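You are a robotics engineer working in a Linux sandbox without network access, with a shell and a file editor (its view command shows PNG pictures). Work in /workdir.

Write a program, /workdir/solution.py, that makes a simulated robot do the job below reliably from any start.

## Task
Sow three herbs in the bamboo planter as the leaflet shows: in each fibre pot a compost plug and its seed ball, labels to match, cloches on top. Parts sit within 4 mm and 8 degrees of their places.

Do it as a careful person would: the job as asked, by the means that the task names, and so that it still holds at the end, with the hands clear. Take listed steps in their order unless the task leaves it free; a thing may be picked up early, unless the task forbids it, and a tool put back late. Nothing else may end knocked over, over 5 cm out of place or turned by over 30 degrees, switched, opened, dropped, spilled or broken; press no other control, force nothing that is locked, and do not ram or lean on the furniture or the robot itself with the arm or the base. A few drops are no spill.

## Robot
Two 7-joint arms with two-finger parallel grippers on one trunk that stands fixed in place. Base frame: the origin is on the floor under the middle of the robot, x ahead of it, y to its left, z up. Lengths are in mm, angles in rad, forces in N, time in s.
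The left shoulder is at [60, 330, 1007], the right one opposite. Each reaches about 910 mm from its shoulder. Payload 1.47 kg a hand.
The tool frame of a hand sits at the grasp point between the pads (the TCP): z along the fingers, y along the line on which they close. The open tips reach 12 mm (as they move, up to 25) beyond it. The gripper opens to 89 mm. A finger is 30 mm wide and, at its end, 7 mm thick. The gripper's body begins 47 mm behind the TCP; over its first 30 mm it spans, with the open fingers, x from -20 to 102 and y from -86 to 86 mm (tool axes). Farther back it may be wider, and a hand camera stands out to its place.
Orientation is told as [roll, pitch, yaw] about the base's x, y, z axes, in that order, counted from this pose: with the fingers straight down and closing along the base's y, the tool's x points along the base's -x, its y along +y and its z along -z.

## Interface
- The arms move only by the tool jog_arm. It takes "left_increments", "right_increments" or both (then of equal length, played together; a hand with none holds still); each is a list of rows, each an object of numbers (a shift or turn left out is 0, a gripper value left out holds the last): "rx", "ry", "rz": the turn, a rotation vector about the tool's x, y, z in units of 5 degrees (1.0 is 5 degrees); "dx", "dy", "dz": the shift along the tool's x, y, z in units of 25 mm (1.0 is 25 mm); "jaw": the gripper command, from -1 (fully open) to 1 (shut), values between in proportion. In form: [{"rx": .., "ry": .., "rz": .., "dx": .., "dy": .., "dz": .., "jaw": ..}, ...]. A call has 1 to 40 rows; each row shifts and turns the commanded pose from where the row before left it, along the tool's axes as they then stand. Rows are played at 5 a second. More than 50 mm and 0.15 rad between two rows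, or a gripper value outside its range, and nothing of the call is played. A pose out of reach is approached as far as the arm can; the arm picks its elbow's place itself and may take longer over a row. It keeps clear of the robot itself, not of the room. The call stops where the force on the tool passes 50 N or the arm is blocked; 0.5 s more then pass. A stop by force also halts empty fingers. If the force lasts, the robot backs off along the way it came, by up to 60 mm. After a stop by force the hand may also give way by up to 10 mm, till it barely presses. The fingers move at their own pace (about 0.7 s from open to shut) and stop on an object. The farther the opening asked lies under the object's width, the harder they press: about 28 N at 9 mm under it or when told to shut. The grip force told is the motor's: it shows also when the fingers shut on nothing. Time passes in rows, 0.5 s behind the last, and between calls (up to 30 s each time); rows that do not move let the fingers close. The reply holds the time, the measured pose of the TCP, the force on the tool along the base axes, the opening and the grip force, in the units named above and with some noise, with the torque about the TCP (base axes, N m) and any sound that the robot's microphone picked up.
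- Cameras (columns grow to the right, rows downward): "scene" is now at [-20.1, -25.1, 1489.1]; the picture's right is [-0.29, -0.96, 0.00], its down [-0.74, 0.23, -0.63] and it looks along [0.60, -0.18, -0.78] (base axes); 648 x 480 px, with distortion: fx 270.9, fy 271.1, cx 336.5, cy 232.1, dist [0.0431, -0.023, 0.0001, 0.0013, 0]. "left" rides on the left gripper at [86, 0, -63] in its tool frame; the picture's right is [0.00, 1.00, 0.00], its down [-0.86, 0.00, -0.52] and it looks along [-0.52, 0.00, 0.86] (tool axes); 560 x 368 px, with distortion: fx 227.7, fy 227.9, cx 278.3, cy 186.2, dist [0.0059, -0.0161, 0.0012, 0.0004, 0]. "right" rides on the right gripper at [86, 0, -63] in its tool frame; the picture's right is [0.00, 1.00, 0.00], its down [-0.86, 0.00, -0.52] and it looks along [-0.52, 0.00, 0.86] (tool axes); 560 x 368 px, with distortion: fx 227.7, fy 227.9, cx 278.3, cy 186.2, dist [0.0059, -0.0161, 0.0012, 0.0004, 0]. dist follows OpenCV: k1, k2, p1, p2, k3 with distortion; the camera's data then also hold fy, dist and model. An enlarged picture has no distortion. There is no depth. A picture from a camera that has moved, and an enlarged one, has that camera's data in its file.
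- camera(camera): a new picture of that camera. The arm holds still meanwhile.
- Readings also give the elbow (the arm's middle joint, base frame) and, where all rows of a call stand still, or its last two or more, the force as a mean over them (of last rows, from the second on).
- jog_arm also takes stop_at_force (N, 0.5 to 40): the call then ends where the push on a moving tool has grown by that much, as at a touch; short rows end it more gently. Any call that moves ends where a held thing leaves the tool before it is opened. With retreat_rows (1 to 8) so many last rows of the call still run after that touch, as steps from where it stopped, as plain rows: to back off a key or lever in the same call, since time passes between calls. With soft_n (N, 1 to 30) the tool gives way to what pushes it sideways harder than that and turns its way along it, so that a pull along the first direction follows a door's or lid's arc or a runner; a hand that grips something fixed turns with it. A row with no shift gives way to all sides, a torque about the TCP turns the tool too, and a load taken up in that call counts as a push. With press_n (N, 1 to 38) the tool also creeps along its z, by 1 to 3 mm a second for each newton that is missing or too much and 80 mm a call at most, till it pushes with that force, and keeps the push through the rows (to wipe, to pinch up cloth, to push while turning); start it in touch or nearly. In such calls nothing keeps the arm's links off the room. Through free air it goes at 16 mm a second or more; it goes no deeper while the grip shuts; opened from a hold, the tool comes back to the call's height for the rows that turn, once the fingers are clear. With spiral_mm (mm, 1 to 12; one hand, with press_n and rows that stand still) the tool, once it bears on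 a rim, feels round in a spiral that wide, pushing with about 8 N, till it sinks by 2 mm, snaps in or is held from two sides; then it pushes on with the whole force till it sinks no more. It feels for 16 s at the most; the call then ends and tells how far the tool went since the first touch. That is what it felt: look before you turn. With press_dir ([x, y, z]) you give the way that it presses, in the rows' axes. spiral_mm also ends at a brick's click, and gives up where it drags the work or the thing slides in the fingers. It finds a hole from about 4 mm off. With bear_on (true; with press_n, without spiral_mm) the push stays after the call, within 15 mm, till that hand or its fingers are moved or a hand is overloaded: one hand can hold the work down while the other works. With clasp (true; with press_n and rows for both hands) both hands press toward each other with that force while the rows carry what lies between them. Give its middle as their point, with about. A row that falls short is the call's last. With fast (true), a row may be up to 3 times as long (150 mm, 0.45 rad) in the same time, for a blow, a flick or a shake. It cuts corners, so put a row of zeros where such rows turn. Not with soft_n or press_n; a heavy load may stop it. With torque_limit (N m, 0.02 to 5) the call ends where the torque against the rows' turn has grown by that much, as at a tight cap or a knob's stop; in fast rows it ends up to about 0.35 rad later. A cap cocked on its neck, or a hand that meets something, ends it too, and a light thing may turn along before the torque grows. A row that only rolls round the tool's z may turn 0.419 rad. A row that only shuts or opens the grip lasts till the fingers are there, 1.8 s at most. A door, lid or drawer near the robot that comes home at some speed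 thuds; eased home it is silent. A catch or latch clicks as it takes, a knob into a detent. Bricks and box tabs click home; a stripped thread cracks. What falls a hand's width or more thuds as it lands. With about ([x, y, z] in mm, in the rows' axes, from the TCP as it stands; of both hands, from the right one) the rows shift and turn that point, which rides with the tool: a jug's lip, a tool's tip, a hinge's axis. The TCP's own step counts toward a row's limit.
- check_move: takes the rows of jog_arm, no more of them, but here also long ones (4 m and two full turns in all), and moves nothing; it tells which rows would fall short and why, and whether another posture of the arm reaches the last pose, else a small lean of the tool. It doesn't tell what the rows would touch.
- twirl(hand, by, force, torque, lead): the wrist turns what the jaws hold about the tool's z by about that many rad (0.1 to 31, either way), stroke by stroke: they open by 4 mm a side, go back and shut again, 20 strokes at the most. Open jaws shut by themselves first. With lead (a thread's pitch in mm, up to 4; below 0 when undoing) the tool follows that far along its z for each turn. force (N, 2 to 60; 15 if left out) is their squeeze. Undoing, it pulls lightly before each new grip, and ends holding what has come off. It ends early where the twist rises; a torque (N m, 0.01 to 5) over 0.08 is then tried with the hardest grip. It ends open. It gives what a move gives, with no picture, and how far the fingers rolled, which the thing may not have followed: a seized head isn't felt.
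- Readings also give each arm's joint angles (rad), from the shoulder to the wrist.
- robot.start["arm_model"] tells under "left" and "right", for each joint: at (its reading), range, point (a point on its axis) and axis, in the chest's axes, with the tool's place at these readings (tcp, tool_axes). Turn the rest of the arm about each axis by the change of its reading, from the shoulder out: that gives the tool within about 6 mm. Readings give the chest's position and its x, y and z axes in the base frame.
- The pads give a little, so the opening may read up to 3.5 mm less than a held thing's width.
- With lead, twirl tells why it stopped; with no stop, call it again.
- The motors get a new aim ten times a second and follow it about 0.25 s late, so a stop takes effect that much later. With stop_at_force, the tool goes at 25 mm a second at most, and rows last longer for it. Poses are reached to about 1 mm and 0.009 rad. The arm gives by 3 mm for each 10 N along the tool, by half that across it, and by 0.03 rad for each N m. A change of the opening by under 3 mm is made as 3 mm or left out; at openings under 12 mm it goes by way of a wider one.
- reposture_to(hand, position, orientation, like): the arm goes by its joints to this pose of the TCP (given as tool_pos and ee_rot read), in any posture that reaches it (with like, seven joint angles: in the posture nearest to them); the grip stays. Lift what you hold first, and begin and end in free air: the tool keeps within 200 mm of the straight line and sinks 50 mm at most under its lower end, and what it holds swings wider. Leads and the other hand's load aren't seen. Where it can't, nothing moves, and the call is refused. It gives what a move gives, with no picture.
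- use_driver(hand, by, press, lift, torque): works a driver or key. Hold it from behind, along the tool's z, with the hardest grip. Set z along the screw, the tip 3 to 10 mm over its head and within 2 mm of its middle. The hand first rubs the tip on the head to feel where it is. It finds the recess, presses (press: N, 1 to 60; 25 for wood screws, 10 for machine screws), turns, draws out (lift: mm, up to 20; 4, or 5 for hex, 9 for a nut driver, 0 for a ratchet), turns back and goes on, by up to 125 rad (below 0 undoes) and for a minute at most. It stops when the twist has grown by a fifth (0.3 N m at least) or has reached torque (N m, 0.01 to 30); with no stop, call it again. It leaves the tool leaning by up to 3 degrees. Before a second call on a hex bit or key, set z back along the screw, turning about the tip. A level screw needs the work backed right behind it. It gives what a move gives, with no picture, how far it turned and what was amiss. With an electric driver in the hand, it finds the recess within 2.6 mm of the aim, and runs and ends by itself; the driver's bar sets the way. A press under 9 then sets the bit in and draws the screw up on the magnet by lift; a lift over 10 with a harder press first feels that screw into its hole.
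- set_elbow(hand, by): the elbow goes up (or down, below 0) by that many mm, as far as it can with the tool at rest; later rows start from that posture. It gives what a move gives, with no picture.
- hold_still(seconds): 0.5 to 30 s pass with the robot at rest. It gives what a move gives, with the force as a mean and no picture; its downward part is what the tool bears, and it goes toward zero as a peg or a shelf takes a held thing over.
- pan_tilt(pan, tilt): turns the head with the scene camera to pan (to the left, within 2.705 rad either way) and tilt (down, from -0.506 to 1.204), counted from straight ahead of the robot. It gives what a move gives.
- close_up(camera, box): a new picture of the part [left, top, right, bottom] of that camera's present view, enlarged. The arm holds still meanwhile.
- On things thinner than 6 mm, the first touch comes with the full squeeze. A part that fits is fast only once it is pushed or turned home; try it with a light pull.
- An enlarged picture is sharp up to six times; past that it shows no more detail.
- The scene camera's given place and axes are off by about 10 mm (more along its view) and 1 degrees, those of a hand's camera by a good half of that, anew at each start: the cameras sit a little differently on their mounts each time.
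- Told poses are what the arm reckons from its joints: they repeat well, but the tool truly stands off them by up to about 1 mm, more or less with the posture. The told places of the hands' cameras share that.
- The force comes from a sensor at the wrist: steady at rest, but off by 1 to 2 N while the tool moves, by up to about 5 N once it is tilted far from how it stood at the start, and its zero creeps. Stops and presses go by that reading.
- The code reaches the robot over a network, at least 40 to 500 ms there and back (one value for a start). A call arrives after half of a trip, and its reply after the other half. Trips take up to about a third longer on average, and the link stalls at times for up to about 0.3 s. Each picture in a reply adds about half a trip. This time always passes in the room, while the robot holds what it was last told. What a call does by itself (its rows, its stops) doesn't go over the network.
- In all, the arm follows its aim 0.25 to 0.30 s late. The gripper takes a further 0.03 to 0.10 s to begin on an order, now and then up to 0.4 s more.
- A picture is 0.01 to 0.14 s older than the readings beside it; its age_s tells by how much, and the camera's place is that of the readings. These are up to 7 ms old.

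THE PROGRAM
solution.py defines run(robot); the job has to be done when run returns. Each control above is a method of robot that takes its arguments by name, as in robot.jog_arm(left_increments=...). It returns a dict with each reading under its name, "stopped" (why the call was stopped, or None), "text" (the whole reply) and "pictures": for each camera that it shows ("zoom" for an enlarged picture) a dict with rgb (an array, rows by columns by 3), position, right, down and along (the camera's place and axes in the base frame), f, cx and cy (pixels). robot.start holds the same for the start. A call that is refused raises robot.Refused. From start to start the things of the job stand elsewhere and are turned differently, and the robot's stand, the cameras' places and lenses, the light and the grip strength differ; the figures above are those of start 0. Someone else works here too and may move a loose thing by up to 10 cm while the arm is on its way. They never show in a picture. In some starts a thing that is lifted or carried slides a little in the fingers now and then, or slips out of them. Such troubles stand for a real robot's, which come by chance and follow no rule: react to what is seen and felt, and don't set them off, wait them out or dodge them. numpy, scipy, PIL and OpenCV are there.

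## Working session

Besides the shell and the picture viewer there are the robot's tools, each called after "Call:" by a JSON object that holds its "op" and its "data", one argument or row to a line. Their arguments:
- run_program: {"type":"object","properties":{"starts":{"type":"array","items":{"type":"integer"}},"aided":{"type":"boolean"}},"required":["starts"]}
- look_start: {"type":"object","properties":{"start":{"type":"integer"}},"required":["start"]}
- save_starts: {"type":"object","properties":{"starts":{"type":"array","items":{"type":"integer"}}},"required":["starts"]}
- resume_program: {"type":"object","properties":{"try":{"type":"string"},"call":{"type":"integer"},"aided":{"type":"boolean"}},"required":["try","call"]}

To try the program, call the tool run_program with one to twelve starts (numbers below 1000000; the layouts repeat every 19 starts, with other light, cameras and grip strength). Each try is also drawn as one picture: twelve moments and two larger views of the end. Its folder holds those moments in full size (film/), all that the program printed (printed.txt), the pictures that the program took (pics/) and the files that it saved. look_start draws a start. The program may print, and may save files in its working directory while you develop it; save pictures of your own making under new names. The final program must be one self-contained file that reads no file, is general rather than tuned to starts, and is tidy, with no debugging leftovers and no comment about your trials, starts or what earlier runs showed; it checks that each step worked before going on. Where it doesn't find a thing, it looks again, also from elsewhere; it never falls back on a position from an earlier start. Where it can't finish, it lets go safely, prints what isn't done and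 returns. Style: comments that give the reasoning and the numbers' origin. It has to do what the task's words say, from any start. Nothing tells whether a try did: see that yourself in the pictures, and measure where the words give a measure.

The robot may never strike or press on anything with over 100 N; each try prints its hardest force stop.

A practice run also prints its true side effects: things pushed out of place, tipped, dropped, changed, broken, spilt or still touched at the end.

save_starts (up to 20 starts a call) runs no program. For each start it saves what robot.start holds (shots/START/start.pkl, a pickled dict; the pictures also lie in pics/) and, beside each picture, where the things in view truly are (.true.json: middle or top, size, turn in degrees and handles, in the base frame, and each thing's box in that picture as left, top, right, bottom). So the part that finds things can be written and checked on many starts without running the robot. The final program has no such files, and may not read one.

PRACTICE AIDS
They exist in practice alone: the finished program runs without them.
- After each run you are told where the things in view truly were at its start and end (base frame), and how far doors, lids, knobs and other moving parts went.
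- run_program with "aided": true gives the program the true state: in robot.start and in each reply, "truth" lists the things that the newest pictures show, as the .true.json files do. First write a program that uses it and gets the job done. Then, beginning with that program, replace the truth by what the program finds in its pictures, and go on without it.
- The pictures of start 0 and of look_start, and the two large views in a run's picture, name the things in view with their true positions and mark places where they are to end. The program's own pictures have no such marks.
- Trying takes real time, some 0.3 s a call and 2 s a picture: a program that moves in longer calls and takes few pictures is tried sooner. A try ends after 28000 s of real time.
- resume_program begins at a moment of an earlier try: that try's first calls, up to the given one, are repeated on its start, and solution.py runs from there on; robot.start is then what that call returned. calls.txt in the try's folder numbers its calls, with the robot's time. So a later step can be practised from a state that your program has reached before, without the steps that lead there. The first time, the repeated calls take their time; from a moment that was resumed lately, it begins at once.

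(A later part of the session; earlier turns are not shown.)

```bash
cd /workdir; cat src/c_parts.py
```

```text
# ---------------------------------------------------------------------------- the parts

STRAIGHT = 8.0  # up to this tilt, the task counts a part as upright
UPTURNED = 180.0 - STRAIGHT


class Part:
    """A part of the kit.  Its frame starts in the middle of its foot, with z up its axis.
    The shapes were fitted to enlarged pictures of the parts."""
    name = ""
    body = None          # points whose convex hull holds the part
    stand = 0.0          # height of its foot over the table, as the kit is laid out
    marks = ()           # (feature, height, inner and outer radius) of rings that stand out
    least_mark = 0.0     # how clearly they do so at the least
    least_match = 0.6    # share of its outline that has to be found where it is loose
    least_seated = 0.66  # and in its place; the rings in an empty pot mimic half of a plug's
    sunk = 0.0           # so much of it, from the foot up, is out of sight now

    lean = 5.0    # a first guess at its tilt may be out by so much
    lying = None  # its tilt when it lies on its side
    slant = 0.0   # let go at this tilt, it still comes to stand
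    blot = None   # what stands out then: (feature, height on its axis and over the ground, radius)
    holds = ()    # heights on its axis at which it can be taken then, the best first
    bite = None   # where that point lies on the pads: (mm aside, mm from the tips)

    seat = (WELL_Y, 0.0)  # y and z of its foot in the planter's frame, once in place
    buried = 0.0          # so much of it is out of sight there
    entry = 0.0           # from this height over the seat on, something surrounds it
    drop = 0.0            # it is let go this high over the seat
    holder = None         # the kind of part that takes it, if that is not the planter

    jaws = ()        # openings: to come down round it, to hold it, to let it go
    width = 0.0      # where it is gripped
    pinch = 0.0      # height of the fingertips on it
    room = 1.0       # how much lower a corner of pitched fingers may reach

    def __init__(self, colour=None, pose=None):
        self.colour, self.pose = colour, pose
        self.station = None  # index of the station that it sits at
        self.held = False
        self.stray = False   # whether its height and its tilt are in doubt

    def __str__(self):
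        return f"{self.colour.__name__} {self.name}" if self.colour else self.name

    @property
    def height(self):
        return self.body[:, 2].max()

    @property
    def middle(self):
        return self.pose([0.0, 0.0, self.height / 2])

    @property
    def fallen(self):
        return self.lying is not None and self.pose.tilt > self.slant + STRAIGHT

    def laid(self, middle, direction, tilt):
        """Its pose round that middle, tilted towards that bearing."""
        axes = turn("z", direction) @ turn("y", tilt)
        return Pose(middle - self.height / 2 * axes[:, 2], axes)

    def edges(self, view, pose):
        raise NotImplementedError

    def outline(self, view, pose):
        return [edge.where(edge.points[:, 2] >= self.sunk) for edge in self.edges(view, pose)]

    def fit(self, views, start, moves, reach, pivot=None):
        """Fit it near start, searching reach mm wide at first and 1 mm at last."""
        reaches = np.geomspace(reach, 1.0, 2 + int(np.log2(reach) * 1.3))
        return fit_outline(views, self.outline, start, moves, reaches,
                           pivot=(0.0, 0.0, self.sunk if pivot is None else pivot))

    def locate(self, views, start, reach):
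        """Fit it where it rests, near start."""
        moves = freedom(10, 10, 5, self.lean, 2 * self.lean) if self.stray else freedom(10, 10, 0.5)
        return self.fit(views, start, moves, reach)

    def headings(self, pose):
        """Headings of the hand at which the fingers fit it."""
        if STRAIGHT < pose.tilt < UPTURNED:
            return np.array([0.0, 180.0]) + bearing(pose.R[:, 2])
        return np.arange(0.0, 360.0, 15.0)

    def straightened(self):
        """Its pose once the fingers have closed on it, which takes out a slight lean."""
        if self.pose.tilt > STRAIGHT:
            return self.pose
        return upright(*self.pose([0.0, 0.0, self.pinch]) - self.pinch * UP, self.pose.yaw)

    def grip(self, pitch):
        """Its pose in the tool frame when it is taken upright at that pitch.  Its axis runs
        through the middle of the fingertips, or nearer to their low corner if that would
        reach too deep."""
        aside = np.sign(pitch) * min(0.0, self.room / (abs(np.sin(np.radians(pitch))) + 1e-6) - 15)
        axes = hand_axes(0.0, pitch).T
        return Pose(np.array([aside, 0.0, fingertip(self.width)]) - self.pinch * axes[:, 2], axes)

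    def righting_grip(self, pitch, height):
        """The same for a part that is taken fallen and stands upright at that pitch."""
        aside, depth = self.bite
        low_side = np.sign(pitch * (self.pose.tilt - abs(pitch)))  # of the pads, as they take it
        point = np.array([low_side * aside, 0.0, fingertip(self.width) - depth])
        axes = hand_axes(0.0, pitch).T
        return Pose(point - height * axes[:, 2], axes)


class Pot(Part):
    name = "fibre pot"
    wall, rim = lathe((19.8, 0), (28.8, 56)), lathe((31.7, 57.4), (31.2, 59.0))
    body = np.vstack([wall, rim])
    marks, least_mark = ((light, 58.5, 29.0, 32.0),), 0.10
    lying, blot, holds, bite = 79.0, (fibre, 34.0, 26.0, 36.0), (50.0,), (0.0, 12.0)
    seat, buried, entry = (WELL_Y, -26.0), 34.0, 26.0
    # The rim gives 1.3 mm to the newton and cracks at 47 mm.  This holds it at 51 mm with 8 N.
    jaws, width, pinch, room = (78.0, 48.5, 70.0), 51.0, 35.0, 4.0

    def edges(self, view, pose):
        oval = np.array([1.0, self.width / 62.0 if self.held else 1.0, 1.0])
        wall, rim = self.wall * oval, self.rim * oval
        lip = Edge(*trace(circle(29.5, 59.0, 96)[::-1] * oval, 2.0), tan, 0.2)
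        eye = pose.inverse()(view.camera.p)
        # The lip shows against the shaded inside only on the camera's side.
        return [silhouette(view, pose, rim, tan, 0.12, behind=wall),
                silhouette(view, pose, wall, tan, 0.10, behind=rim),
                lip.where((lip.points[:, :2] @ eye[:2] > 0) & (eye[2] > self.height))]


class Plug(Part):
    name = "compost plug"
    body = lathe((15.1, 0), (22.5, 40.8), (21.0, 43))
    marks, least_mark = ((dark, 26.0, 0.0, 22.0),), 0.35
    lying, blot, holds, bite = 80.0, (dark, 24.0, 19.0, 19.0), (38.0,), (0.0, 10.0)
    # The fingers do not fit into the pot beside it: they stop 2 mm over the rim.
    seat, buried, entry, drop = (WELL_Y, -23.0), 36.0, 55.0, 24.0
    holder, pinch = Pot, 34.0
    # With no room for a finger at its side, a fallen one is taken any way round, as if it
    # stood.  It is 56 mm from corner to corner then, and the fingers turn it as they close.
    hemmed_in = False

    @property
    def jaws(self):
        return (66.0, 39.0, 62.0) if self.hemmed_in else (60.0, 40.0, 52.0)

    @property
    def width(self):
        return 52.0 if self.hemmed_in else 44.0

    def straightened(self):
        return self.laid(self.middle, 0.0, 0.0) if self.hemmed_in else super().straightened()

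    def edges(self, view, pose):
        eye = pose.inverse()(view.camera.p)
        shape = silhouette(view, pose, self.body, dark, 0.2)
        if self.sunk:  # in the pot, a black gap borders it on the camera's side
            shape = shape.where(shape.points[:, :2] @ eye[:2] < 0)
        hole = Edge(*trace(circle(10.4, 41.0, 96), 1.5), dark, 0.15)
        return [shape, hole] if eye[2] > 80.0 else [shape]


class Ball(Part):
    name = "seed ball"
    body = lathe(*[(9 * np.sin(a), 9 - 9 * np.cos(a)) for a in np.linspace(0.01, np.pi, 13)])
    stand, least_mark, least_match, lean = 12.0, 0.15, 0.8, 0.0
    # The fingers stop 1 mm over the plug, and the ball falls into its hollow.
    seat, buried, entry, drop = (WELL_Y, 8.0), 8.0, 24.0, 8.0
    holder = Plug
    jaws, width, pinch = (34.0, 13.0, 24.0), 17.0, 5.0

    @property
    def marks(self):
        return ((self.colour, 9.0, 0.0, 9.0),)

    def edges(self, view, pose):
        feature, contrast = (lit(self.colour), 0.025) if self.sunk else (self.colour, 0.05)
        return [silhouette(view, pose, self.body, feature, contrast, 1.0)]


class Label(Part):
    name = "label"
    face = ([(8 * np.cos(a), 85 + 8 * np.sin(a)) for a in np.linspace(0, np.pi, 9)]
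            + [(side, z) for side in (-8, 8) for z in (9, 35, 60)] + [(-2.5, 0), (2.5, 0)])
    body = np.array([[x, y, z] for x, z in face for y in (-1.1, 1.1)])
    stand, sunk = 8.0, 22.0  # in a block that is 30 mm high
    least_mark, least_seated = 0.06, 0.72
    seat, buried, entry = (SLOT_Y, -26.0), 26.0, 26.0
    jaws, width, pinch, room = (20.0, 0.0, 16.0), 2.0, 73.0, 15.0

    @property
    def marks(self):
        return [(self.colour, z, 0.0, 4.0) for z in (30.0, 45.0, 70.0, 88.0)]

    def edges(self, view, pose):
        shown = np.maximum(self.body, [-np.inf, -np.inf, self.sunk])
        shape = silhouette(view, pose, shown, unprinted(self.colour), 0.04, 1.0)
        # Seen edge on, only its two short ends tell where it is along the line of sight.
        return [shape, shape.where(np.repeat(np.flatnonzero(abs(shape.ahead[:, 1]) > 0.8), 6))]

    def locate(self, views, start, reach):
        moves = freedom(10, 10, 5, 5, 20) if self.stray else freedom(10, 10, 0.5, 2, 20)
        return max((self.fit(views, upright(*start.p, yaw), moves, reach)
                    for yaw in range(0, 180, 30)), key=lambda fit: fit.match)

    def headings(self, pose):
        return np.array([-90.0, 90.0]) + bearing(pose.R[:, 1])  # its faces are printed alike


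class FlatLabel(Label):
    """A label that has fallen on its face.  The fingers can only get at its edges, with the
    corner that touches the table, so its y runs across its width."""
    body = Label.body @ turn("z", 90.0)
    stand, sunk, marks = 0.0, 0.0, ()
    lying, holds, bite = 90.0, (80.0, 60.0, 40.0, 15.0), (13.0, 2.0)
    seat, drop = (SLOT_Y, -26.0, 90.0), 8.0  # the drop keeps pitched fingers off the pot
    jaws, width = (23.0, 9.0, 23.0), 16.0
    locate = Part.locate

    @property
    def blot(self):
        return unprinted(self.colour), 85.0, 1.0, 8.0


class Cloche(Part):
    name = "cloche"
    knob = lathe((8.8, 65.6), (8.8, 79.2), (7.8, 80))
    dome = lathe((39.1, 0), *[(37.6 * np.cos(a), 39.0 + 27.3 * np.sin(a))
                              for a in np.radians(np.arange(0, 80, 10))])
    ring = lathe((39.1, 0), (39.1, 4.5))
    body = np.vstack([knob, dome])
    marks, least_mark = ((green, 72.0, 0.0, 10.0),), 0.06
    # Toppled, it rests on its dome and its knob, and is taken across its wall.  The hand cannot
    # turn it all the way back, but with its centre of mass about 38 mm up and its foot 39 mm
    # out, it rights itself from anything under 45 degrees.
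    lying, blot, holds, bite = 133.0, (green, 73.0, 10.0, 10.0), (25.0,), (0.0, 10.0)
    slant = 36.0
    entry, pinch = 32.0, 67.0

    @property
    def jaws(self):
        return (FULL_OPENING, 71.0, FULL_OPENING) if self.fallen else (44.0, 10.0, 40.0)

    @property
    def width(self):
        return 76.0 if self.fallen else 17.0

    def edges(self, view, pose):
        # From the side of its mouth, the dome hides the knob but the green ring shows.
        near = self.knob if pose.inverse()(view.camera.p)[2] > 0.0 else self.ring
        return [silhouette(view, pose, near, green, 0.05, 1.0),
                silhouette(view, pose, self.dome, glass, 0.025, 3.0, behind=near)]


def find_marks(view, marks, least, middle, half):
    """The places in the level square round middle over which those marks stand out best."""
    if not marks:
        return []
    cell = max(half / 200.0, 1.0)
    score = 0.0
    for feature, z, inner, outer in marks:
        image, places = view.plan(view.map(feature), middle + z * UP, half, cell)
        free = view.plan(view.free, middle + z * UP, half, cell)[0]
        steps = np.arange(-int((outer + 8) / cell), int((outer + 8) / cell) + 1) * cell
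        r = np.hypot(*np.meshgrid(steps, steps))
        means, shown = [], 1.0
        for area in ((r >= inner) & (r <= outer),
                     (np.abs(r - outer - 5) <= 3) | (np.abs(r - inner + 5) <= 3)):
            kernel = (area / area.sum()).astype(np.float32)
            share = cv2.filter2D(free, -1, kernel)
            means.append(cv2.filter2D(image * free, -1, kernel) / np.maximum(share, 0.01))
            shown = shown * (share > 0.6)
        score = score + shown * (means[0] - means[1]) / len(marks)
    peaks = np.argwhere((score == maximum_filter(score, int(24 / cell))) & (score > least))
    return [np.r_[places[row, column, :2], middle[2]]
            for row, column in sorted(peaks, key=lambda peak: -score[tuple(peak)])[:8]]


def find_standing(view, part, middle, half):
    """Fits of parts like this one that stand in the level square round middle."""
    fits = [part.locate([view], upright(*place), 8.0)
            for place in find_marks(view, part.marks, part.least_mark, middle, half)]
    return [fit for fit in fits if fit.match > part.least_match and fit.seen > 0.5]


def guess_stray(view, part, middle, half):
    """Rough poses for a part that may also lean, lie, stand on its head, or rest somewhat
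    higher or lower than middle."""
    guesses = [part.locate([view], upright(*place), 8.0).pose
               for place in find_marks(view, part.marks, part.least_mark, middle, half)]
    if part.lying:
        feature, along, rise, radius = part.blot
        for place in find_marks(view, [(feature, rise, 0.0, radius)], 0.03, middle, half)[:4]:
            # From one direction to the next, the foot moves by 20 mm.
            for direction in np.arange(0.0, 360.0, np.degrees(20.0 / along)):
                pose = part.laid(place + rise * UP, direction, part.lying)
                guesses.append(pose.shifted((part.height / 2 - along) * pose.R[:, 2]))
            if isinstance(part, (Pot, Plug)):
                guesses.append(part.laid(place + part.height / 2 * UP, 0.0, 180.0))
    return guesses


def find_stray(views, part, guesses):
    """The fits that come of those guesses.  Pictures from two places tell the part's height,
    so it has to show in both."""
    moves = freedom(10, 10, 10, 2 * part.lean, 4 * part.lean)
    fits = [part.fit(views, guess, moves, 12.0, part.height / 2) for guess in guesses]
    return [fit for fit in fits if fit.match > part.least_match and fit.seen > 0.75]
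```

```bash
cd /workdir; cat src/d_arm.py; sed -n 1,380p src/e_job.py
```

```text
# ---------------------------------------------------------------------------- the robot

class Setback(Exception):
    """A step did not work; the job may go on after a new look."""


class NoWay(Setback):
    """No way to a stance is both free and within reach; nothing has moved."""


def read_pose(reply, hand):
    return Pose(np.array(reply[f"{hand}_tool_pos"], float),
                Rotation.from_euler("xyz", reply[f"{hand}_ee_rot"]).as_matrix() @ FINGERS_DOWN)


def rows_through(start, poses):
    """Rows for jog_arm, in its units of 25 mm and 5 degrees."""
    rows = []
    for before, pose in zip([start] + poses, poses):
        step = before.inverse() @ pose
        values = np.r_[step.p / 25.0, Rotation.from_matrix(step.R).as_rotvec(degrees=True) / 5.0]
        rows.append(dict(zip(("dx", "dy", "dz", "rx", "ry", "rz"), values.tolist())))
    return rows


class Arm:
    """The right arm, its gripper and its camera."""

    def __init__(self, robot):
        self.robot = robot
        self.read(robot.start)
        self.aim = self.tool
        self.lens = View(robot.start["pictures"]["right"])
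        self.camera_in_tool = self.tool.inverse() @ self.lens.told
        self.mount, self.gains = None, 1.0  # set by the calibration
        self.load, self.grip = None, None   # the part in the hand and its pose there
        self.source = None                  # the stance at which it was taken

    def read(self, reply):
        self.tool = read_pose(reply, "right")
        self.opening, self.squeeze = reply["right_grip_width"], reply["right_grip_force"]
        joints = reply["right_joint angles"]
        self.twisted = joints[2] < -1.0 or joints[5] < 0.0  # upper arm rolled in, wrist flipped
        return reply.get("stopped")

    @property
    def stance(self):
        return Stance.of(self.tool)

    def take_home_posture(self):
        """Elbow up and wrist unflipped, off to the right where the head sees past the arm.
        From this posture all of the table is reached without a change of branch."""
        self.read(self.robot.reposture_to(
            hand="right", position=[400.0, -560.0, 1100.0], orientation=[0.0, 0.0, 1.05],
            like=[-1.0, -0.2, 0.4, 1.9, 0.1, 1.5, 1.5]))
        self.aim = self.tool

    def set_jaws(self, opening):
        if abs(opening - self.opening) > 1.0:
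            self.read(self.robot.jog_arm(
                right_increments=[{"jaw": float(1.0 - 2.0 * opening / FULL_OPENING)}]))

    def holds_something(self):
        """Empty fingers reach the opening asked without force, or shut on each other.  A soft
        pot can make the force flicker, so a low reading is taken again."""
        if self.squeeze < 1.5:
            self.read(self.robot.hold_still(seconds=0.5))
        return self.squeeze > 1.5 and self.opening > 1.0

    def move(self, *goals, pace=40.0, touch=None):
        """Go straight from goal to goal and come to rest.  With touch, stop at that force.
        Returns whether the way was free."""
        poses = [step.pose for start, goal in zip((self.stance,) + goals, goals)
                 for step in start.steps_to(goal, pace)]
        poses += poses[-1:] * 2
        limit = {} if touch is None else {"stop_at_force": touch}
        while poses:
            # Rows go on from the last aim.  The joints stick within some 0.6 mm of it, so
            # only half of the last miss is made up for: all of it would set them hunting.
            miss = self.aim.inverse() @ self.tool
            half = Rotation.from_rotvec(Rotation.from_matrix(miss.R).as_rotvec() / 2).as_matrix()
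            rows = rows_through(self.aim @ Pose(miss.p / 2, half), poses[:40])
            stopped = self.read(self.robot.jog_arm(right_increments=rows, **limit))
            self.aim = poses[:40][-1]
            if not stopped and np.linalg.norm(self.aim.p - self.tool.p) > 15.0:
                # The arm also halts where its elbow nears the trunk; raising that frees it.
                stopped = True
                self.read(self.robot.set_elbow(hand="right", by=200.0))
            if stopped:
                self.aim = self.tool
            if self.load and not self.holds_something():
                raise Setback(f"the {self.load} slipped out of the fingers")
            if stopped:
                return False
            poses = poses[40:]
        return True

    def slide(self, way, force):
        """Shift the tool by way while it presses on what it touches with that force."""
        poses = [self.tool.shifted(share * way) for share in (0, 0, 0.25, 0.5, 0.75, 1, 1, 1)]
        self.read(self.robot.jog_arm(right_increments=rows_through(self.tool, poses),
                                     press_n=force))
        self.aim = self.tool

    def settle_at(self, goal, within=1.0, point=(0.0, 0.0, 0.0), along=np.eye(3)):
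        """Bring a point of the tool to where it is at goal, to within so much along those
        directions.  A touch of 8 N, well over the sensor's drift in motion, calls that off."""
        for _ in range(6):
            miss = goal.pose(point) - self.tool(point)
            if np.linalg.norm(along @ miss) < within and np.linalg.norm(miss) < 1.5 \
                    and np.linalg.norm(goal.p - self.tool.p) < 1.5:
                return
            if not self.move(goal, pace=10.0, touch=8.0):
                raise Setback("the hand was stopped on its way")
        if np.linalg.norm(goal.p - self.tool.p) > 3.0:
            raise Setback("the hand did not get to its place")

    def look(self, at=None, span=None):
        """A picture from the hand: all of its view, or span mm of it round a point."""
        if at is None:
            picture = self.robot.camera(camera="right")["pictures"]["right"]
        else:
            self.lens.camera = self.tool @ self.camera_in_tool @ (self.mount or Pose(np.zeros(3)))
            picture = close_up(self.robot, "right", self.lens, at, span)
        view = View(picture, self.mount, self.gains)
        self.tool = view.told @ self.camera_in_tool.inverse()
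        for box in hand_boxes(self.opening)[:6]:
            view.hide(self.tool(box_corners(*box)), 2.0 if self.mount else 7.0)
        return view


def close_up(robot, camera, view, at, span):
    """An enlarged picture of what lies within span mm round a point of that camera's view."""
    size = view.size * np.clip(span * view.scale(at) / view.size[0], 1 / 6, 1.0)
    corner = np.clip(view.project(at) - size / 2, 0, view.size - size)
    box = [int(v) for v in np.r_[corner, corner + size]]
    return robot.close_up(camera=camera, box=box)["pictures"]["zoom"]


def park_left_arm(robot):
    """Straight out to its own side, at a height where nothing stands."""
    start = read_pose(robot.start, "left")
    goal = np.array([400.0, 330.0, 1100.0])
    count = int(np.linalg.norm(goal - start.p) / 40.0) + 1
    poses = [start.shifted((goal - start.p) * (i + 1) / count) for i in range(count)]
    robot.jog_arm(left_increments=rows_through(start, poses))


# ---------------------------------------------------------------------------- the table

STEPS = (Pot, Plug, Ball, Label, Cloche)  # the leaflet's order


def grid(corners, spacing):
    """Points all over the parallelogram with those four corners."""
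    a, b = corners[1] - corners[0], corners[3] - corners[0]
    s, t = np.meshgrid(*[np.linspace(0, 1, int(np.linalg.norm(v) / spacing) + 2) for v in (a, b)])
    return corners[0] + s.reshape(-1, 1) * a + t.reshape(-1, 1) * b


class Table:
    """What is known to stand on the table."""

    def __init__(self, planter):
        self.planter = planter
        self.leaflet = None
        self.herbs = list(HERBS)
        self.parts = []
        self.block = None  # corners of the top of the block that holds the labels
        self.spots = []    # places that are known to be on the table

    @property
    def z(self):
        return self.planter.p[2] - PLANTER_HEIGHT

    @property
    def empty(self):
        return all(part.station is None for part in self.parts)

    def seat(self, kind, station):
        return self.planter @ upright(STATIONS[station], *kind.seat)

    def colour(self, kind, station):
        return self.herbs[station] if kind in (Ball, Label) else None

    def like(self, kind, colour):
        return [p for p in self.parts if isinstance(p, kind) and p.colour is colour]

    def lacks(self, kind, colour):
        """How many such parts are not accounted for."""
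        return (1 if colour else len(STATIONS)) - len(self.like(kind, colour))

    def placed(self, kind, station):
        return next((p for p in self.parts if isinstance(p, kind) and p.station == station), None)

    def candidates(self, kind, station):
        """The loose parts that may go to that station, or only those that lie in its way.  The
        nearest comes first, so that none stands under its path; a fallen one comes last, when
        there is more room round it."""
        parts = self.like(kind, self.colour(kind, station))
        loose = sorted((p for p in parts if p.station is None),
                       key=lambda p: (p.fallen, self.miss(p, station)))
        return [p for p in loose if self.miss(p, station) < 65.0] or loose

    def obstacles(self, without=()):
        clouds = [self.planter(grid(rectangle(PLANTER_HALF), 12.0))]
        clouds += [p.pose(p.body[::1 + len(p.body) // 60]) for p in self.parts if p not in without]
        if self.leaflet:
            clouds.append(self.leaflet(grid(LEAFLET, 16.0)))
        if self.block is not None:
            clouds.append(grid(self.block, 10.0))
        return np.vstack(clouds)

    def note_layout(self):
        """What the parts tell as they are laid out: the labels show where their block is,
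        and the table surely runs on between the pots and the plugs."""
        labels = [p.pose.p for p in self.parts if isinstance(p, Label)]
        if len(labels) > 1:
            frame = upright(*np.mean(labels, axis=0)[:2], self.z, bearing(labels[1] - labels[0]))
            self.block = frame(rectangle(BLOCK_HALF, BLOCK_HEIGHT))
        places = [p.pose.p for p in self.parts if isinstance(p, (Pot, Plug))]
        self.spots = [(a + b) / 2 for a, b in itertools.combinations_with_replacement(places, 2)]

    def free_poses(self, part, tilt, swings):
        """The part on five spots with 60 mm round them at least, tilted in those directions as
        counted from the way out from the shoulder.  From 90 mm of room on, it counts for more
        that a spot is central, away from the table's edges."""
        points, centre = self.obstacles([part]), np.mean(self.spots, axis=0)

        def room(spot):
            return np.linalg.norm((points - spot)[:, :2], axis=1).min()

        spots = sorted((spot for spot in self.spots if room(spot) > 60.0),
                       key=lambda s: 0.2 * np.linalg.norm(s - centre) - min(room(s), 90.0))[:5]
        poses = [part.laid(spot, bearing(spot - SHOULDER) + swing, tilt)
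                 for spot in spots for swing in swings]
        return [pose.shifted((self.z - pose(part.body)[:, 2].min()) * UP) for pose in poses]

    def uncluttered(self, view):
        """The picture without the known parts and without the leaflet's drawings of them."""
        return view.without([p.pose(p.body) for p in self.parts]
                            + ([self.leaflet(LEAFLET)] if self.leaflet else []))

    def showing(self, part, view):
        """The picture without the pots and cloches that stand in front of that part."""
        def distance(other):
            return np.linalg.norm(other.middle - view.camera.p)

        return view.without([p.pose(p.body) for p in self.parts
                             if isinstance(p, (Pot, Cloche)) and distance(p) < distance(part)])

    def could_hold(self, part, pose):
        """Whether a part can really be there: in reach, on the table or on something low that
        stands there, and not inside the planter, whose wells and coloured dots look like parts."""
        middle = self.planter.inverse()(pose([0.0, 0.0, part.height / 2]))
        beside = (np.abs(middle[:2]) - PLANTER_HALF).max()
        over_table = pose(part.body)[:, 2].min() - self.z
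        return (np.linalg.norm(pose.p - SHOULDER) < 1020.0
                and -6.0 < over_table < (18.0 if beside > 150.0 else 80.0)
                and (middle[2] > 0.0 or beside > 5.0))

    def notice(self, views, kind, colour):
        """Add the parts of one kind that these pictures show standing as they were laid out."""
        part, level = kind(colour), np.r_[self.planter.p[:2], self.z + kind.stand]
        sightings = [(fit.match ** 4 * view.scale(fit.pose.p), fit.pose) for view in views
                     for fit in find_standing(view, part, level, 560.0)
                     if self.could_hold(part, fit.pose)]
        # A place counts by all the sightings near it, and the sharpest of those tells the pose.
        while sightings and self.lacks(kind, colour):
            near = np.array([[np.linalg.norm(a.p - b.p) < 20.0 for _, a in sightings]
                             for _, b in sightings])
            group = near[np.argmax(near @ [weight for weight, _ in sightings])]
            best = max((s for s, member in zip(sightings, group) if member), key=lambda s: s[0])
            self.parts.append(kind(colour, best[1]))
            sightings = [s for s, member in zip(sightings, group) if not member]

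    def notice_stray(self, views, kind, colour, near):
        """Add one such part that these two pictures show, wherever and however it has come to
        rest.  Returns whether there was one."""
        part = kind(colour)
        for station in range(len(STATIONS)):
            if self.colour(kind, station) is colour and not self.placed(kind, station) \
                    and self.try_seat(views, part, station):
                self.parts.append(part)
                return True
        views = [self.uncluttered(view) for view in views]
        found = []
        for part in [kind(colour)] + ([FlatLabel(colour)] if kind is Label else []):
            guesses = self.in_wells(part) if kind is Pot else []
            for z in (self.z + part.stand / 2, self.planter.p[2]):
                guesses += guess_stray(views[0], part, np.r_[near[:2], z], 320.0)
            found += [(fit, part) for fit in find_stray(views, part, guesses)
                      if self.could_hold(part, fit.pose)]
        if found:
            fit, part = max(found, key=lambda pair: pair[0].match)
            part.pose, part.stray = self.at_rest(part, fit.pose), True
            self.parts.append(part)
        return bool(found)

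    def in_wells(self, pot):
        """Rough poses for a pot that has caught in a free well, where its colour does not stand
        out.  A fit closes in on it from 20 degrees off."""
        return [pot.laid(self.planter([x, WELL_Y, 20.0]), direction, tilt)
                for station, x in enumerate(STATIONS) if not self.placed(Pot, station)
                for direction in range(0, 360, 45) for tilt in (35.0, 70.0)]

    def at_rest(self, part, pose):
        """A pose that was measured from afar, set right on the level that the part rests on."""
        for tilt in (0.0, part.lying, 180.0):
            if tilt is not None and abs(pose.tilt - tilt) < STRAIGHT and type(part) is not Label:
                pose = part.laid(pose([0.0, 0.0, part.height / 2]), bearing(pose.R[:, 2]), tilt)
        gaps = np.array([self.z, self.z + part.stand, self.planter.p[2]]) \
            - pose(part.body)[:, 2].min()
        gap = min(gaps, key=abs)
        return pose.shifted(gap * UP) if abs(gap) < 6.0 else pose

    def try_seat(self, views, part, station):
        """Measure the part at that station; returns whether it shows there.  It counts as in
        place within 3 mm and 6 degrees, which leaves the rest of the task's 4 mm and 8 degrees
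        for the error of measuring.  A slot leaves a label less play than that, and what lies
        deep in a pot cannot be taken out again."""
        seat, part.sunk = self.seat(part, station), part.buried
        moves = freedom(4, 4, 0.5, 0.4 * part.lean)
        fit = max((part.fit(views, seat.shifted(by), moves, 5.0)
                   for by in [np.zeros(3), *circle(3.0, 0.0, 5)]), key=lambda fit: fit.match)
        if fit.match < part.least_seated or fit.seen < 0.3:
            return False
        part.pose = fit.pose
        limit = 4.5 if isinstance(part, Label) else 3.0
        if part.holder or self.miss(part, station) < limit and fit.pose.tilt < 6.0:
            part.station = station
        part.stray = part.station is None
        return True

    def miss(self, part, station):
        return float(np.linalg.norm((part.middle - self.seat(part, station).p)[:2]))

    def move_planter(self, x, y, yaw):
        pose = upright(x, y, self.planter.p[2], yaw)
        shift = pose @ self.planter.inverse()
        for part in self.parts:
            if part.station is not None:
                part.pose = shift @ part.pose
        self.planter = pose

    def track_planter(self, view):
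        """Take the planter's place from this picture, which takes out the error of the arm's
        posture.  Returns whether it shows within a few millimetres of where it was."""
        view, outline = self.uncluttered(view), planter_outline(self.empty)
        fit = fit_outline([view], outline, self.planter, freedom(2, 2, yaw=1), (5, 3, 1.5, 1))

        def crosswise(view, pose):  # the long edges would also match after a push along them
            return [edge.where(abs(edge.ahead[:, 1]) > 0.7) for edge in outline(view, pose)]

        ends = fit_outline([view], crosswise, fit.pose, freedom(0.1), (1.5,))
        if fit.match < 0.55 or ends.match < 0.15 and ends.seen > 0.08:
            return False
        self.move_planter(*fit.pose.p[:2], fit.pose.yaw)
        return True

    def recover_planter(self, view):
        """The same, in a wide picture, for a planter that may have been pushed farther.  That
        does not turn it round, and with pots in its wells its front is hard to tell."""
        before = self.planter
        fit = find_planter(view, before.p, 280.0, self.empty)
        for pose in [fit.pose, before] if fit else [before]:
            self.move_planter(*pose.p[:2], before.yaw + wrap(2.0 * (pose.yaw - before.yaw)) / 2.0)
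            if self.track_planter(view):
                return True
        return False


# ---------------------------------------------------------------------------- the job

@dataclass
class Plan:
    grip: Pose
    take: Stance
    put: Stance
    seats: bool  # whether it ends in the planter rather than on a free spot


class Sower:
    # Where the hand looks from: x, y and z in the planter's frame, heading against the
    # planter's, pitch.  Each shows the planter and, beyond it, one side of the table.  The
    # four headings and the two pitches set the camera's mount apart from the planter's place.
    LOOKOUTS = ((0, -70, 176, 90, 0), (-110, -30, 190, 180, 20), (0, -50, 226, 270, 25),
                (20, -50, 200, 340, 0))

    def __init__(self, robot):
        self.robot = robot
        self.arm = Arm(robot)
        self.table = None
        self.shaken = False  # whether a setback may have moved the planter

    # ---- finding things

    def lookouts(self):
        planter = self.table.planter
        stances = [Stance(planter([x, y, z]), planter.yaw + heading, pitch)
                   for x, y, z, heading, pitch in self.LOOKOUTS]
        return [Stance(s.p, s.outward + np.clip(s.heading - s.outward, 35.0, 325.0), s.pitch)
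                for s in stances]

    def look_from_head(self):
        """The head's pictures and the planter in them.  The head turns if it is not in view."""
        ahead = np.array([600.0, -100.0, TABLE_Z + PLANTER_HEIGHT])
        for pan in (None, -0.3, 0.2, -0.8):
            if pan is not None:
                self.robot.pan_tilt(pan=pan, tilt=0.85)
            wide = View(self.robot.camera(camera="scene")["pictures"]["scene"])
            near = View(close_up(self.robot, "scene", wide, ahead + [0, -100, 0], 1000.0))
            fit = find_planter(near, ahead, 500.0) or find_planter(wide, ahead, 500.0)
            if fit:
                return wide, near, fit.pose
        raise Setback("the planter is nowhere to be seen")

    def survey(self):
        """Find the planter, calibrate the hand camera on it, and find everything else."""
        arm = self.arm
        arm.take_home_posture()
        wide, near, rough = self.look_from_head()
        table = self.table = Table(upright(*rough.p[:2], TABLE_Z + PLANTER_HEIGHT, rough.yaw))
        table.leaflet = find_leaflet(wide, rough)
        sightings, close, around = [], [], []
        for stance in self.lookouts():
            self.travel(stance, margin=40.0)
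            view = arm.look(table.planter.p, 360.0)
            fit = find_planter(view, table.planter.p, 220.0)
            if fit:
                fit = fit_outline([view], planter_outline(True), fit.pose, freedom(5, 5, 5, 1, 1),
                                  (1.5, 1.0, 1.0))
                sightings.append((view.told, view.told.inverse() @ fit.pose))
                close.append(view)
            around.append(arm.look())
        if len(sightings) < 3:
            raise Setback("the hand camera does not find the planter")
        mount, planter, misfit = solve_mount(sightings)
        if misfit.max() > 5.0:
            raise Setback("the planter moved while it was being measured")

        arm.mount, table.planter = mount, planter
        for view in close + around:
            view.camera = view.told @ mount
        for view in (wide, near):
            view.camera = planter @ rough.inverse() @ view.told
        arm.gains = white_balance(close[0], planter)
        near.rebalance(white_balance(near, planter))
        for view in close + around:
            view.rebalance(arm.gains)
        table.leaflet = find_leaflet(wide, planter)
        table.herbs = next(filter(None, (read_herbs(v, planter) for v in close)), table.herbs)
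        views = [table.uncluttered(view) for view in [near] + around]
        for kind in STEPS:
            for colour in HERBS if kind in (Ball, Label) else (None,):
                table.notice(views, kind, colour)
        table.note_layout()

    def outlooks(self, place, swing):
        """Two stances 70 mm apart from which the camera has that place 270 mm ahead of it, or
        None.  At swing 0 it is on the hand's far side; more pitch then keeps the wrist in reach."""
        heading, camera = bearing(place - SHOULDER) + 180.0 + swing, self.arm.camera_in_tool
        points = self.table.obstacles()
        for pitch in (20.0, 35.0, 50.0):
            middle = Stance(place - hand_axes(heading, pitch) @ camera([0.0, 0.0, 270.0]),
                            heading, pitch)
            pair = middle.aside(-35.0), middle.aside(35.0)
            if all(s.spare_reach() > 5.0 and self.room(s, FULL_OPENING, points) > 15.0
                   for s in pair):
                return pair
        return None

    def search(self, kind, colour, near):
        """Look for the parts of that kind that are not accounted for: from three sides round the
        place near which one was last, then round the planter and beyond either end of it."""
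        table = self.table
        places = [near] + [table.planter([x, -60.0, 0.0]) for x in (0.0, -270.0, 270.0)]
        for place, swing in itertools.product(places, (0.0, -80.0, 80.0)):
            place = np.r_[place[:2], table.z + 25.0]
            views = []
            with contextlib.suppress(NoWay):
                for outlook in self.outlooks(place, swing) or ():
                    self.travel(outlook, margin=60.0)  # the lost part may stand on the planter
                    self.arm.set_jaws(FULL_OPENING)
                    views.append(self.arm.look())
            self.untwist()
            while len(views) == 2 and table.notice_stray(views, kind, colour, place):
                if not table.lacks(kind, colour):
                    return

    def watch_planter(self, view):
        if not self.table.track_planter(view) and not self.table.recover_planter(self.arm.look()):
            raise Setback("the planter is not where it was")

    def look_for_planter(self):
        """Measure it anew, from a lookout that shows all of it."""
        for stance in self.lookouts():
            with contextlib.suppress(NoWay):
                self.travel(stance, margin=60.0)
                if self.table.recover_planter(self.arm.look()):
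                    self.shaken = False
                    return
        raise Setback("the planter is nowhere to be seen")

    # ---- planning

    @staticmethod
    def ways(start, goal):
        """Ways up, across and down, the lowest and shortest first.  Some bow towards the
        shoulder, which leads round the leaflet and keeps a high way within reach.  The last
        ones slope, for an end at which the arm cannot reach the other end's height."""
        low, high = sorted((start.p[2], goal.p[2]))
        heights = [*np.arange(high, high + 200.0, 10.0), *np.arange(low, high, 20.0)]
        for z, bow in sorted(itertools.product(heights, (0.0, 80.0, 160.0)),
                             key=lambda way: (way[0] < high, 3.0 * abs(way[0] - high) + way[1])):
            up, over = (end.raised(max(z - end.p[2], 0.0)) for end in (start, goal))
            middle = (up.p + over.p) / 2
            middle += bow * unit((SHOULDER - middle) * [1.0, 1.0, 0.0])
            heading, pitch = (up.heading + over.heading) / 2, (up.pitch + over.pitch) / 2
            yield up, Stance(middle, heading, pitch), over

    def travel(self, goal, margin=12.0):
        """Go there by the first way that clears everything by margin, or else by the most.
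        The last 40 mm down are left to settle_at, which feels its way."""
        arm, start = self.arm, self.arm.stance
        points = self.table.obstacles([arm.load])
```

```bash
cd /workdir; sed -n 380,800p src/e_job.py
```

```text
        points = self.table.obstacles([arm.load])
        if self.room(goal, arm.opening, points) <= 0.0:
            raise NoWay("there is no room for the hand")
        if np.linalg.norm(goal.p - start.p) + 2 * abs(goal.heading - start.heading) > 12.0:
            bodies = [(Pose(np.zeros(3)), hand_boxes(arm.opening))]
            if arm.load:
                bodies.append((arm.grip, [(arm.load.body.min(axis=0), arm.load.body.max(axis=0))]))
            most, best = 5.0, None
            for up, middle, over in self.ways(start, goal):
                steps = up.steps_to(middle, 20.0) + middle.steps_to(over, 20.0)
                if min(step.spare_reach() for step in steps) < 0.0:
                    continue
                room = min(clearance(step.pose @ place, boxes, points)
                           for step in [up] + steps for place, boxes in bodies)
                if room > most + 1.0:
                    near = goal.raised(min(over.p[2] - goal.p[2], 40.0))
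                    most, best = room, (up, up, middle, over, over, near)
                if most > margin:
                    break
            if best is None:
                raise NoWay("there is no free way")
            if not arm.move(*best, pace=30.0 if arm.load else 40.0):
                raise Setback("the hand was stopped on its way")
        arm.settle_at(goal, 1.5)

    def room(self, stance, opening, points):
        """How far the hand keeps from those points and, but for its fingertips, from the table.
        That counts fourfold, since its height is known much better than the places of things."""
        boxes = hand_boxes(opening)
        return min(clearance(stance.pose, boxes, points),
                   4.0 * (lowest(stance.pose, boxes[2:]) - self.table.z))

    @staticmethod
    def stance_for(pose, grip, heading):
        """The stance at which a part that is held with that grip has that pose."""
        axis = turn("z", -heading) @ pose.R[:, 2]
        pitch = np.degrees(np.arctan2(grip.R[0, 2], -grip.R[2, 2]) + np.arctan2(axis[0], axis[2]))
        return Stance(pose.p - hand_axes(heading, pitch) @ grip.p, heading, float(wrap(pitch)))

    def best_stance(self, part, pose, grip, opening, carry, points):
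        """(cost, stance) of the best heading to hold the part there and to raise it to the
        height carry.  With the camera over the planter's far end the hand sees along all of it."""
        options = []
        for heading in part.headings(pose):
            stance = self.stance_for(pose, grip, heading)
            both = stance, stance.raised(max(carry - pose.p[2], 0.0))
            if min(s.spare_reach() for s in both) < 10.0 or not -38.0 < stance.pitch < 66.0:
                continue
            room = min(self.room(s, opening, points) for s in both)
            if room > 1.0:
                swing = abs(wrap(heading - self.table.planter.yaw - 180.0))
                cost = 4.0 * max(0.0, 12.0 - room) + 0.25 * abs(stance.pitch) + 0.05 * swing
                options.append((cost, stance))
        return min(options, key=lambda option: option[0], default=(np.inf, None))

    def best_plan(self, part, grips, goals, station=None):
        """The cheapest way to bring the part to one of the goals with one of the grips, or None.
        The hand pitches only as far as the reach, the neighbours or the part's tilt call for."""
        table, source = self.table, part.straightened()
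        at_source = table.obstacles([part])
        # The fingers end just over the pot that takes a plug or a ball.
        inside = part.holder and station is not None
        at_goal = table.obstacles([part] + [p for p in table.parts
                                            if inside and p.station == station])
        carry = table.planter.p[2] + (95.0 if isinstance(part, (Cloche, Label)) else 50.0)
        least, plan = np.inf, None
        for grip in grips:
            first, take = self.best_stance(part, source, grip, part.jaws[0], carry, at_source)
            for goal in goals if first < least else []:
                second, put = self.best_stance(part, goal, grip, part.jaws[2], carry, at_goal)
                if first + second < least:
                    least, plan = first + second, Plan(grip, take, put, station is not None)
        return plan

    def plan(self, part, station):
        """A fallen part is first stood up on a free spot; a label cannot stand, and goes straight
        to its slot.  If it lies awkwardly for that, it is laid down again across the arm's way.
        One on its head is taken low and tipped 12 degrees past its balance, onto its side."""
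        table, any_way = self.table, (0.0, 90.0, 180.0, 270.0)
        seat = [table.seat(part, station).shifted(part.drop * UP)]
        if not part.fallen:
            pitches = sorted(range(-25 if part.pose.tilt > STRAIGHT else 0, 60, 5), key=abs)
            return self.best_plan(part, [part.grip(pitch) for pitch in pitches], seat, station)
        if part.pose.tilt > UPTURNED:
            height = part.height - part.bite[1] - 5.0
            choices = [(height, table.free_poses(part, 117.0, any_way), None)]
        else:
            standing = table.free_poses(part, part.slant, any_way if part.slant else (0.0,))
            across = table.free_poses(part, part.lying, (90.0, 270.0))
            best = (seat, station) if isinstance(part, Label) else (standing, None)
            choices = [(part.holds[0], *best)] + [(height, across, None) for height in part.holds]
        plans = (self.best_plan(part, [part.righting_grip(pitch, height)
                                       for pitch in range(-180, 180, 3)], goals, place)
                 for height, goals, place in choices)
        plan = next(filter(None, plans), None)
        return plan or (self.plan_lifting_out(part) if isinstance(part, Plug) else None)

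    def plan_lifting_out(self, plug):
        """A way to bring a plug that is hemmed in to a free spot, just as it lies, or None."""
        plug.hemmed_in = True
        grips = [plug.righting_grip(pitch, plug.height / 2) for pitch in range(-30, 31, 5)]
        plan = self.best_plan(plug, grips, self.table.free_poses(plug, 0.0, (0.0,)))
        plug.hemmed_in = plan is not None
        return plan

    # ---- taking and putting

    def look_from_side(self, part, over):
        """A second picture, which tells how a stray part rests and how a label is turned.  The
        list is empty if there is no room for the hand on either side."""
        def leeway(stance):
            return min(stance.spare_reach(), self.room(stance, self.arm.opening, points))

        points = self.table.obstacles()
        for rise in (0.0, 30.0, 60.0):
            side = max((over.raised(rise).aside(by) for by in (-60.0, 60.0)), key=leeway)
            if leeway(side) > 10.0:
                self.travel(side)
                return [self.table.showing(part, self.arm.look(part.middle, 170.0))]
        return []

    def take(self, part, grip, heading):
        """Look at the part from just over it until it shows where it is expected, grip it and
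        lift it clear."""
        arm = self.arm
        arm.set_jaws(part.jaws[0])
        grasp = self.stance_for(part.straightened(), grip, heading)
        hover = 17.0 + part.pose(part.body)[:, 2].max() - lowest(grasp.pose, hand_boxes(part.width))
        doubtful = isinstance(part, Label) or part.stray
        slanting = self.look_from_side(part, grasp.raised(hover)) if doubtful else []
        for _ in range(6):
            self.travel(grasp.raised(hover))
            view = self.table.showing(part, arm.look(part.middle, 150.0))
            fit = part.locate([view] + slanting, part.pose, 8.0)
            if fit.match < part.least_match:
                raise Setback(f"the {part} is not where it was")
            part.pose, before = fit.pose, grasp
            heading = min(part.headings(part.straightened()),
                          key=lambda h: abs(wrap(h - before.heading)))
            grasp = self.stance_for(part.straightened(), grip, heading)
            if np.linalg.norm(grasp.p - before.p) + 0.2 * abs(grasp.heading - before.heading) < 1.5:
                break
        else:
            raise Setback(f"the {part} does not stay still")

        # For a flat label the fingers go on till they touch what it lies on, if that is near.
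        flat = isinstance(part, FlatLabel)
        arm.move(grasp.raised(-5.0 if flat else 0.0), pace=6.0, touch=4.0)
        if arm.tool.p[2] > grasp.p[2] + (8.0 if flat else 4.5):
            raise Setback(f"the fingers met something on the way down to the {part}")
        if isinstance(part, Pot):
            arm.set_jaws(62.0)  # a short last stroke does not hit the thin wall
        arm.set_jaws(part.jaws[1])
        if not arm.holds_something() or arm.opening > part.width + 5.0:
            arm.set_jaws(part.jaws[0])
            raise Setback(f"the fingers did not close on the {part}")
        arm.load, arm.source = part, arm.stance
        arm.grip = arm.tool.inverse() @ grasp.pose @ grip
        part.sunk, part.held = 0.0, True
        if not arm.move(arm.stance.raised(34.0), pace=12.0):
            raise Setback(f"the {part} did not come up with the hand")

    def measure_load(self, view):
        """The pads keep the part between them, but it may have slid or turned there."""
        arm, part = self.arm, self.arm.load
        expected = arm.tool @ arm.grip
        across = arm.tool.R[:, 1]
        ahead, zero = np.cross(across, UP), np.zeros(3)
        sink = 0.3 if isinstance(part, Label) else 2.0  # seen edge on, a label shows no size
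        moves = [np.r_[3.0 * ahead, zero], np.r_[3.0 * across, zero], np.r_[sink * UP, zero]]
        if not isinstance(part, Ball):
            moves.append(np.r_[zero, 3.0 * across])
        if isinstance(part, (Label, Plug)):  # a plug may lie along one pad with its taper
            moves.append(np.r_[zero, (3.0 if isinstance(part, Plug) else 0.5) * ahead])
        fit = max((part.fit([view], expected, moves, reach, part.pinch) for reach in (3.0, 10.0)),
                  key=lambda fit: fit.match)
        if fit.match < 0.5:
            raise Setback(f"the {part} is not in the fingers as it should be")
        # Half hidden by the fingers, a round part is measured to some 1 mm along the line of
        # sight.  A smaller change than twice that says less than the look before the grip.
        shift = fit.pose.p - expected.p
        steady = np.hypot(shift @ ahead, shift[2]) < 2.0 and not isinstance(part, Label)
        part.pose = expected.shifted((shift @ across) * across) if steady else fit.pose
        arm.grip = arm.tool.inverse() @ part.pose

    def target(self, part, station):
        """The pose to bring the part to.  A plug or a ball has at least 1.4 mm of play in what
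        takes it; 1 mm of that is used to make up for the miss of that part."""
        seat = self.table.seat(part, station)
        if part.holder is None:
            return seat
        miss = (self.table.placed(part.holder, station).middle - seat.p) * [1.0, 1.0, 0.0]
        return seat.shifted(miss * max(0.0, 1.0 - 1.0 / (np.linalg.norm(miss) + 1e-6)))

    def line_up(self, part, station, heading, aside):
        """Hold the part just over its way in, by a picture that shows both it and the planter.
        Returns the stance that would seat it."""
        arm, table = self.arm, self.table
        label, lift = isinstance(part, Label), part.entry + 7.0
        last = None
        for _ in range(4):
            target = self.target(part, station).shifted(aside * table.planter.R[:, 1])
            heading = min(part.headings(target), key=lambda h: abs(wrap(h - heading)))
            seated = self.stance_for(target, arm.grip, heading)
            # A label would hide its slot from the camera, so it is held back for the picture.
            back = turn("z", heading) @ [16.0 if label else 0.0, 0.0, 0.0]
            outlook = Stance(seated.p + back + lift * UP, heading, seated.pitch)
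            if last and np.linalg.norm(outlook.pose(arm.grip.p) - last.pose(arm.grip.p)) < 2.5:
                break
            self.travel(outlook)
            last = outlook
            view = arm.look(target.p + (lift + 8.0) * UP, 210.0)
            self.measure_load(view)
            self.watch_planter(view)
        else:
            raise Setback(f"the {part} does not stay still")
        if label:
            arm.settle_at(seated.raised(lift), 0.35, arm.grip.p, table.planter.R[:, 1])
        else:
            arm.settle_at(seated.raised(lift), 0.7, arm.grip.p, np.eye(3)[:2])
        return seated

    def put(self, part, station, heading):
        """Lower the part into its place until it touches down, and let it go."""
        arm = self.arm
        # A label has 0.8 mm of play in its slot: if it lands beside it, feel to either side.
        for aside in (0.0, 0.0, 0.7, -0.7, 1.4, -1.4):
            seated = self.line_up(part, station, heading, aside)
            goal = seated.raised(part.drop)
            if not arm.move(goal, pace=4.0, touch=3.0) and isinstance(part, Label) \
                    and arm.tool.p[2] < seated.p[2] + part.entry - 3.5:
                arm.move(goal, pace=4.0, touch=8.0)  # its point is in, and rubs on the slot's end
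            if arm.tool.p[2] < goal.p[2] + 8.0:  # on any rim it would have stopped far higher
                break
            arm.move(seated.raised(part.entry + 7.0), pace=12.0)
        else:
            raise Setback(f"the {part} does not go into its place")
        self.release(part, self.table.seat(part, station))

    def set_down(self, part, stance):
        """Lower the part onto a free spot until it touches the table, and let it go."""
        arm = self.arm
        self.travel(stance.raised(34.0))
        for _ in range(3):  # well over the table, a jolt may have passed for the touch
            if arm.tool.p[2] > stance.p[2] + 8.0:
                arm.move(stance.raised(-4.0), pace=4.0, touch=3.0)
        self.release(part, arm.tool @ arm.grip)

    def release(self, part, pose):
        arm = self.arm
        arm.set_jaws(part.jaws[2])
        arm.load, part.held, part.pose = None, False, pose
        clear = pose(part.body)[:, 2].max() + 20.0 - lowest(arm.tool, hand_boxes(arm.opening))
        arm.move(arm.stance.raised(max(clear, 45.0)), pace=15.0)

    def centre(self, part, station):
        """A plug may bounce aside as it lands, or as its ball does.  The fingertips fit into the
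        pot beside the plug's hollow; they press on the plug lightly and slide it."""
        arm, outlook = self.arm, self.arm.stance
        opening = 20.0 if isinstance(part, Ball) else 12.0
        top = self.table.seat(Plug, station)([0.0, 0.0, Plug().height])
        way = (top - part.middle) * [1.0, 1.0, 0.0]
        # Half of the way lies on either side of the middle, which keeps them off the pot's wall.
        start = Stance(top - way / 2 + fingertip(opening) * UP, outlook.heading)
        arm.set_jaws(opening)
        arm.settle_at(start.raised(20.0))
        arm.move(start.raised(-4.0), pace=4.0, touch=2.0)
        arm.slide(way, 4.0)
        arm.move(arm.stance.raised(20.0), outlook, pace=12.0)
        arm.set_jaws(part.jaws[2])

    def inspect(self, part, station):
        """Measure the part in its place, and centre it if it lies in a pot and is off.  A plug
        is held to 1.8 mm, since its ball has 1.4 mm of play in it."""
        limit = {Plug: 1.8, Ball: 2.8}.get(type(part), np.inf)
        for corrections_left in (3, 2, 1, 0):
            view = self.arm.look(part.middle, 210.0)
            self.watch_planter(view)
            if not self.table.try_seat([view], part, station):
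                raise Setback(f"the {part} is not in its place")
            if self.table.miss(part, station) < limit or not corrections_left:
                return
            self.centre(part, station)

    def let_go(self):
        """After a setback: return what the hand holds to where it was taken, and rise clear."""
        arm, part = self.arm, self.arm.load
        if part is not None:
            try:
                if arm.holds_something():
                    self.travel(arm.source.raised(34.0))
                    arm.move(arm.source, pace=4.0, touch=3.0)
            except Setback:
                if arm.holds_something():  # no way back: set it down on what is under it
                    foot = (arm.tool @ arm.grip).p[2]
                    arm.load = None
                    arm.move(arm.stance.raised(self.table.z - foot), pace=4.0, touch=3.0)
            arm.load = None
            arm.set_jaws(part.jaws[2])
        if self.table and arm.tool.p[2] < self.table.z + 150.0:
            arm.move(arm.stance.raised(self.table.z + 150.0 - arm.tool.p[2]), pace=15.0)

    def untwist(self):
        """A steep pitch can take the wrist through its straight pose, and work near the robot can
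        do the same to the shoulder.  Neither branch reaches the whole table.  The way back by
        the joints starts over the leaflet's height."""
        arm = self.arm
        if arm.twisted:
            high = arm.stance.raised(self.table.z + 330.0 - arm.tool.p[2])
            arm.move(Stance(high.p + 0.15 * (SHOULDER - high.p) * [1.0, 1.0, 0.0],
                            high.heading, high.pitch))
            if arm.tool.p[2] > self.table.z + 250.0:
                with contextlib.suppress(self.robot.Refused):
                    arm.take_home_posture()

    def fill(self, kind, station):
        """Bring a part of that kind to the station, in six attempts at most."""
        table = self.table
        colour, last_seen = table.colour(kind, station), None
        for _ in range(6):
            part = None
            try:
                self.untwist()
                if self.shaken:
                    self.look_for_planter()
                if table.lacks(kind, colour):
                    self.search(kind, colour, self.arm.tool.p if last_seen is None else last_seen)
                if table.placed(kind, station):
                    return
                plans = ((p, self.plan(p, station)) for p in table.candidates(kind, station))
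                part, plan = next((pair for pair in plans if pair[1]), (None, None))
                if part is None:
                    print(f"The hand finds no {kind(colour)} that it can get at.")
                    return
                self.take(part, plan.grip, plan.take.heading)
                if plan.seats:
                    self.put(part, station, plan.put.heading)
                    self.inspect(part, station)
                    if part.station == station:
                        return
                    continue
                self.set_down(part, plan.put)
            except Setback as setback:
                print(f"Station {station + 1}: {setback}.")
                self.let_go()
                self.shaken = True
            if part is not None:  # only a new search tells how it has come to rest
                table.parts.remove(part)
                last_seen = self.arm.tool.p

    def sow(self):
        for attempts_left in (2, 1, 0):
            try:
                self.survey()
                break
            except Setback:
                if not attempts_left:
                    raise
        table = self.table
        for kind in STEPS:
            # The far station first, so that nothing is carried over what is already there.
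            source = [p.pose.p for p in table.parts if isinstance(p, kind)] or [table.planter.p]
            order = (0, 1, 2) if table.planter.inverse()(np.mean(source, axis=0))[0] > 0 \
                else (2, 1, 0)
            for station in order * 2:  # a part that was hemmed in may be free the second time
                if not table.placed(kind, station):
                    self.fill(kind, station)
            if not all(table.placed(kind, station) for station in order):
                break  # the next step would cover up what is missing
        self.untwist()
        self.travel(self.lookouts()[1])

    def report(self):
        for kind in STEPS:
            for station in range(len(STATIONS)):
                part = self.table and self.table.placed(kind, station)
                if not part:
                    print(f"Not done: the {kind.name} at station {station + 1}.")
                elif self.table.miss(part, station) > 4.0:
                    print(f"Not done: the {part} at station {station + 1} sits "
                          f"{self.table.miss(part, station):.1f} mm off its place.")


def run(robot):
    sower = Sower(robot)
    try:
        park_left_arm(robot)
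        sower.sow()
    except (Setback, robot.Refused) as reason:
        print(f"Giving up: {reason}")
        sower.let_go()
    sower.report()
```

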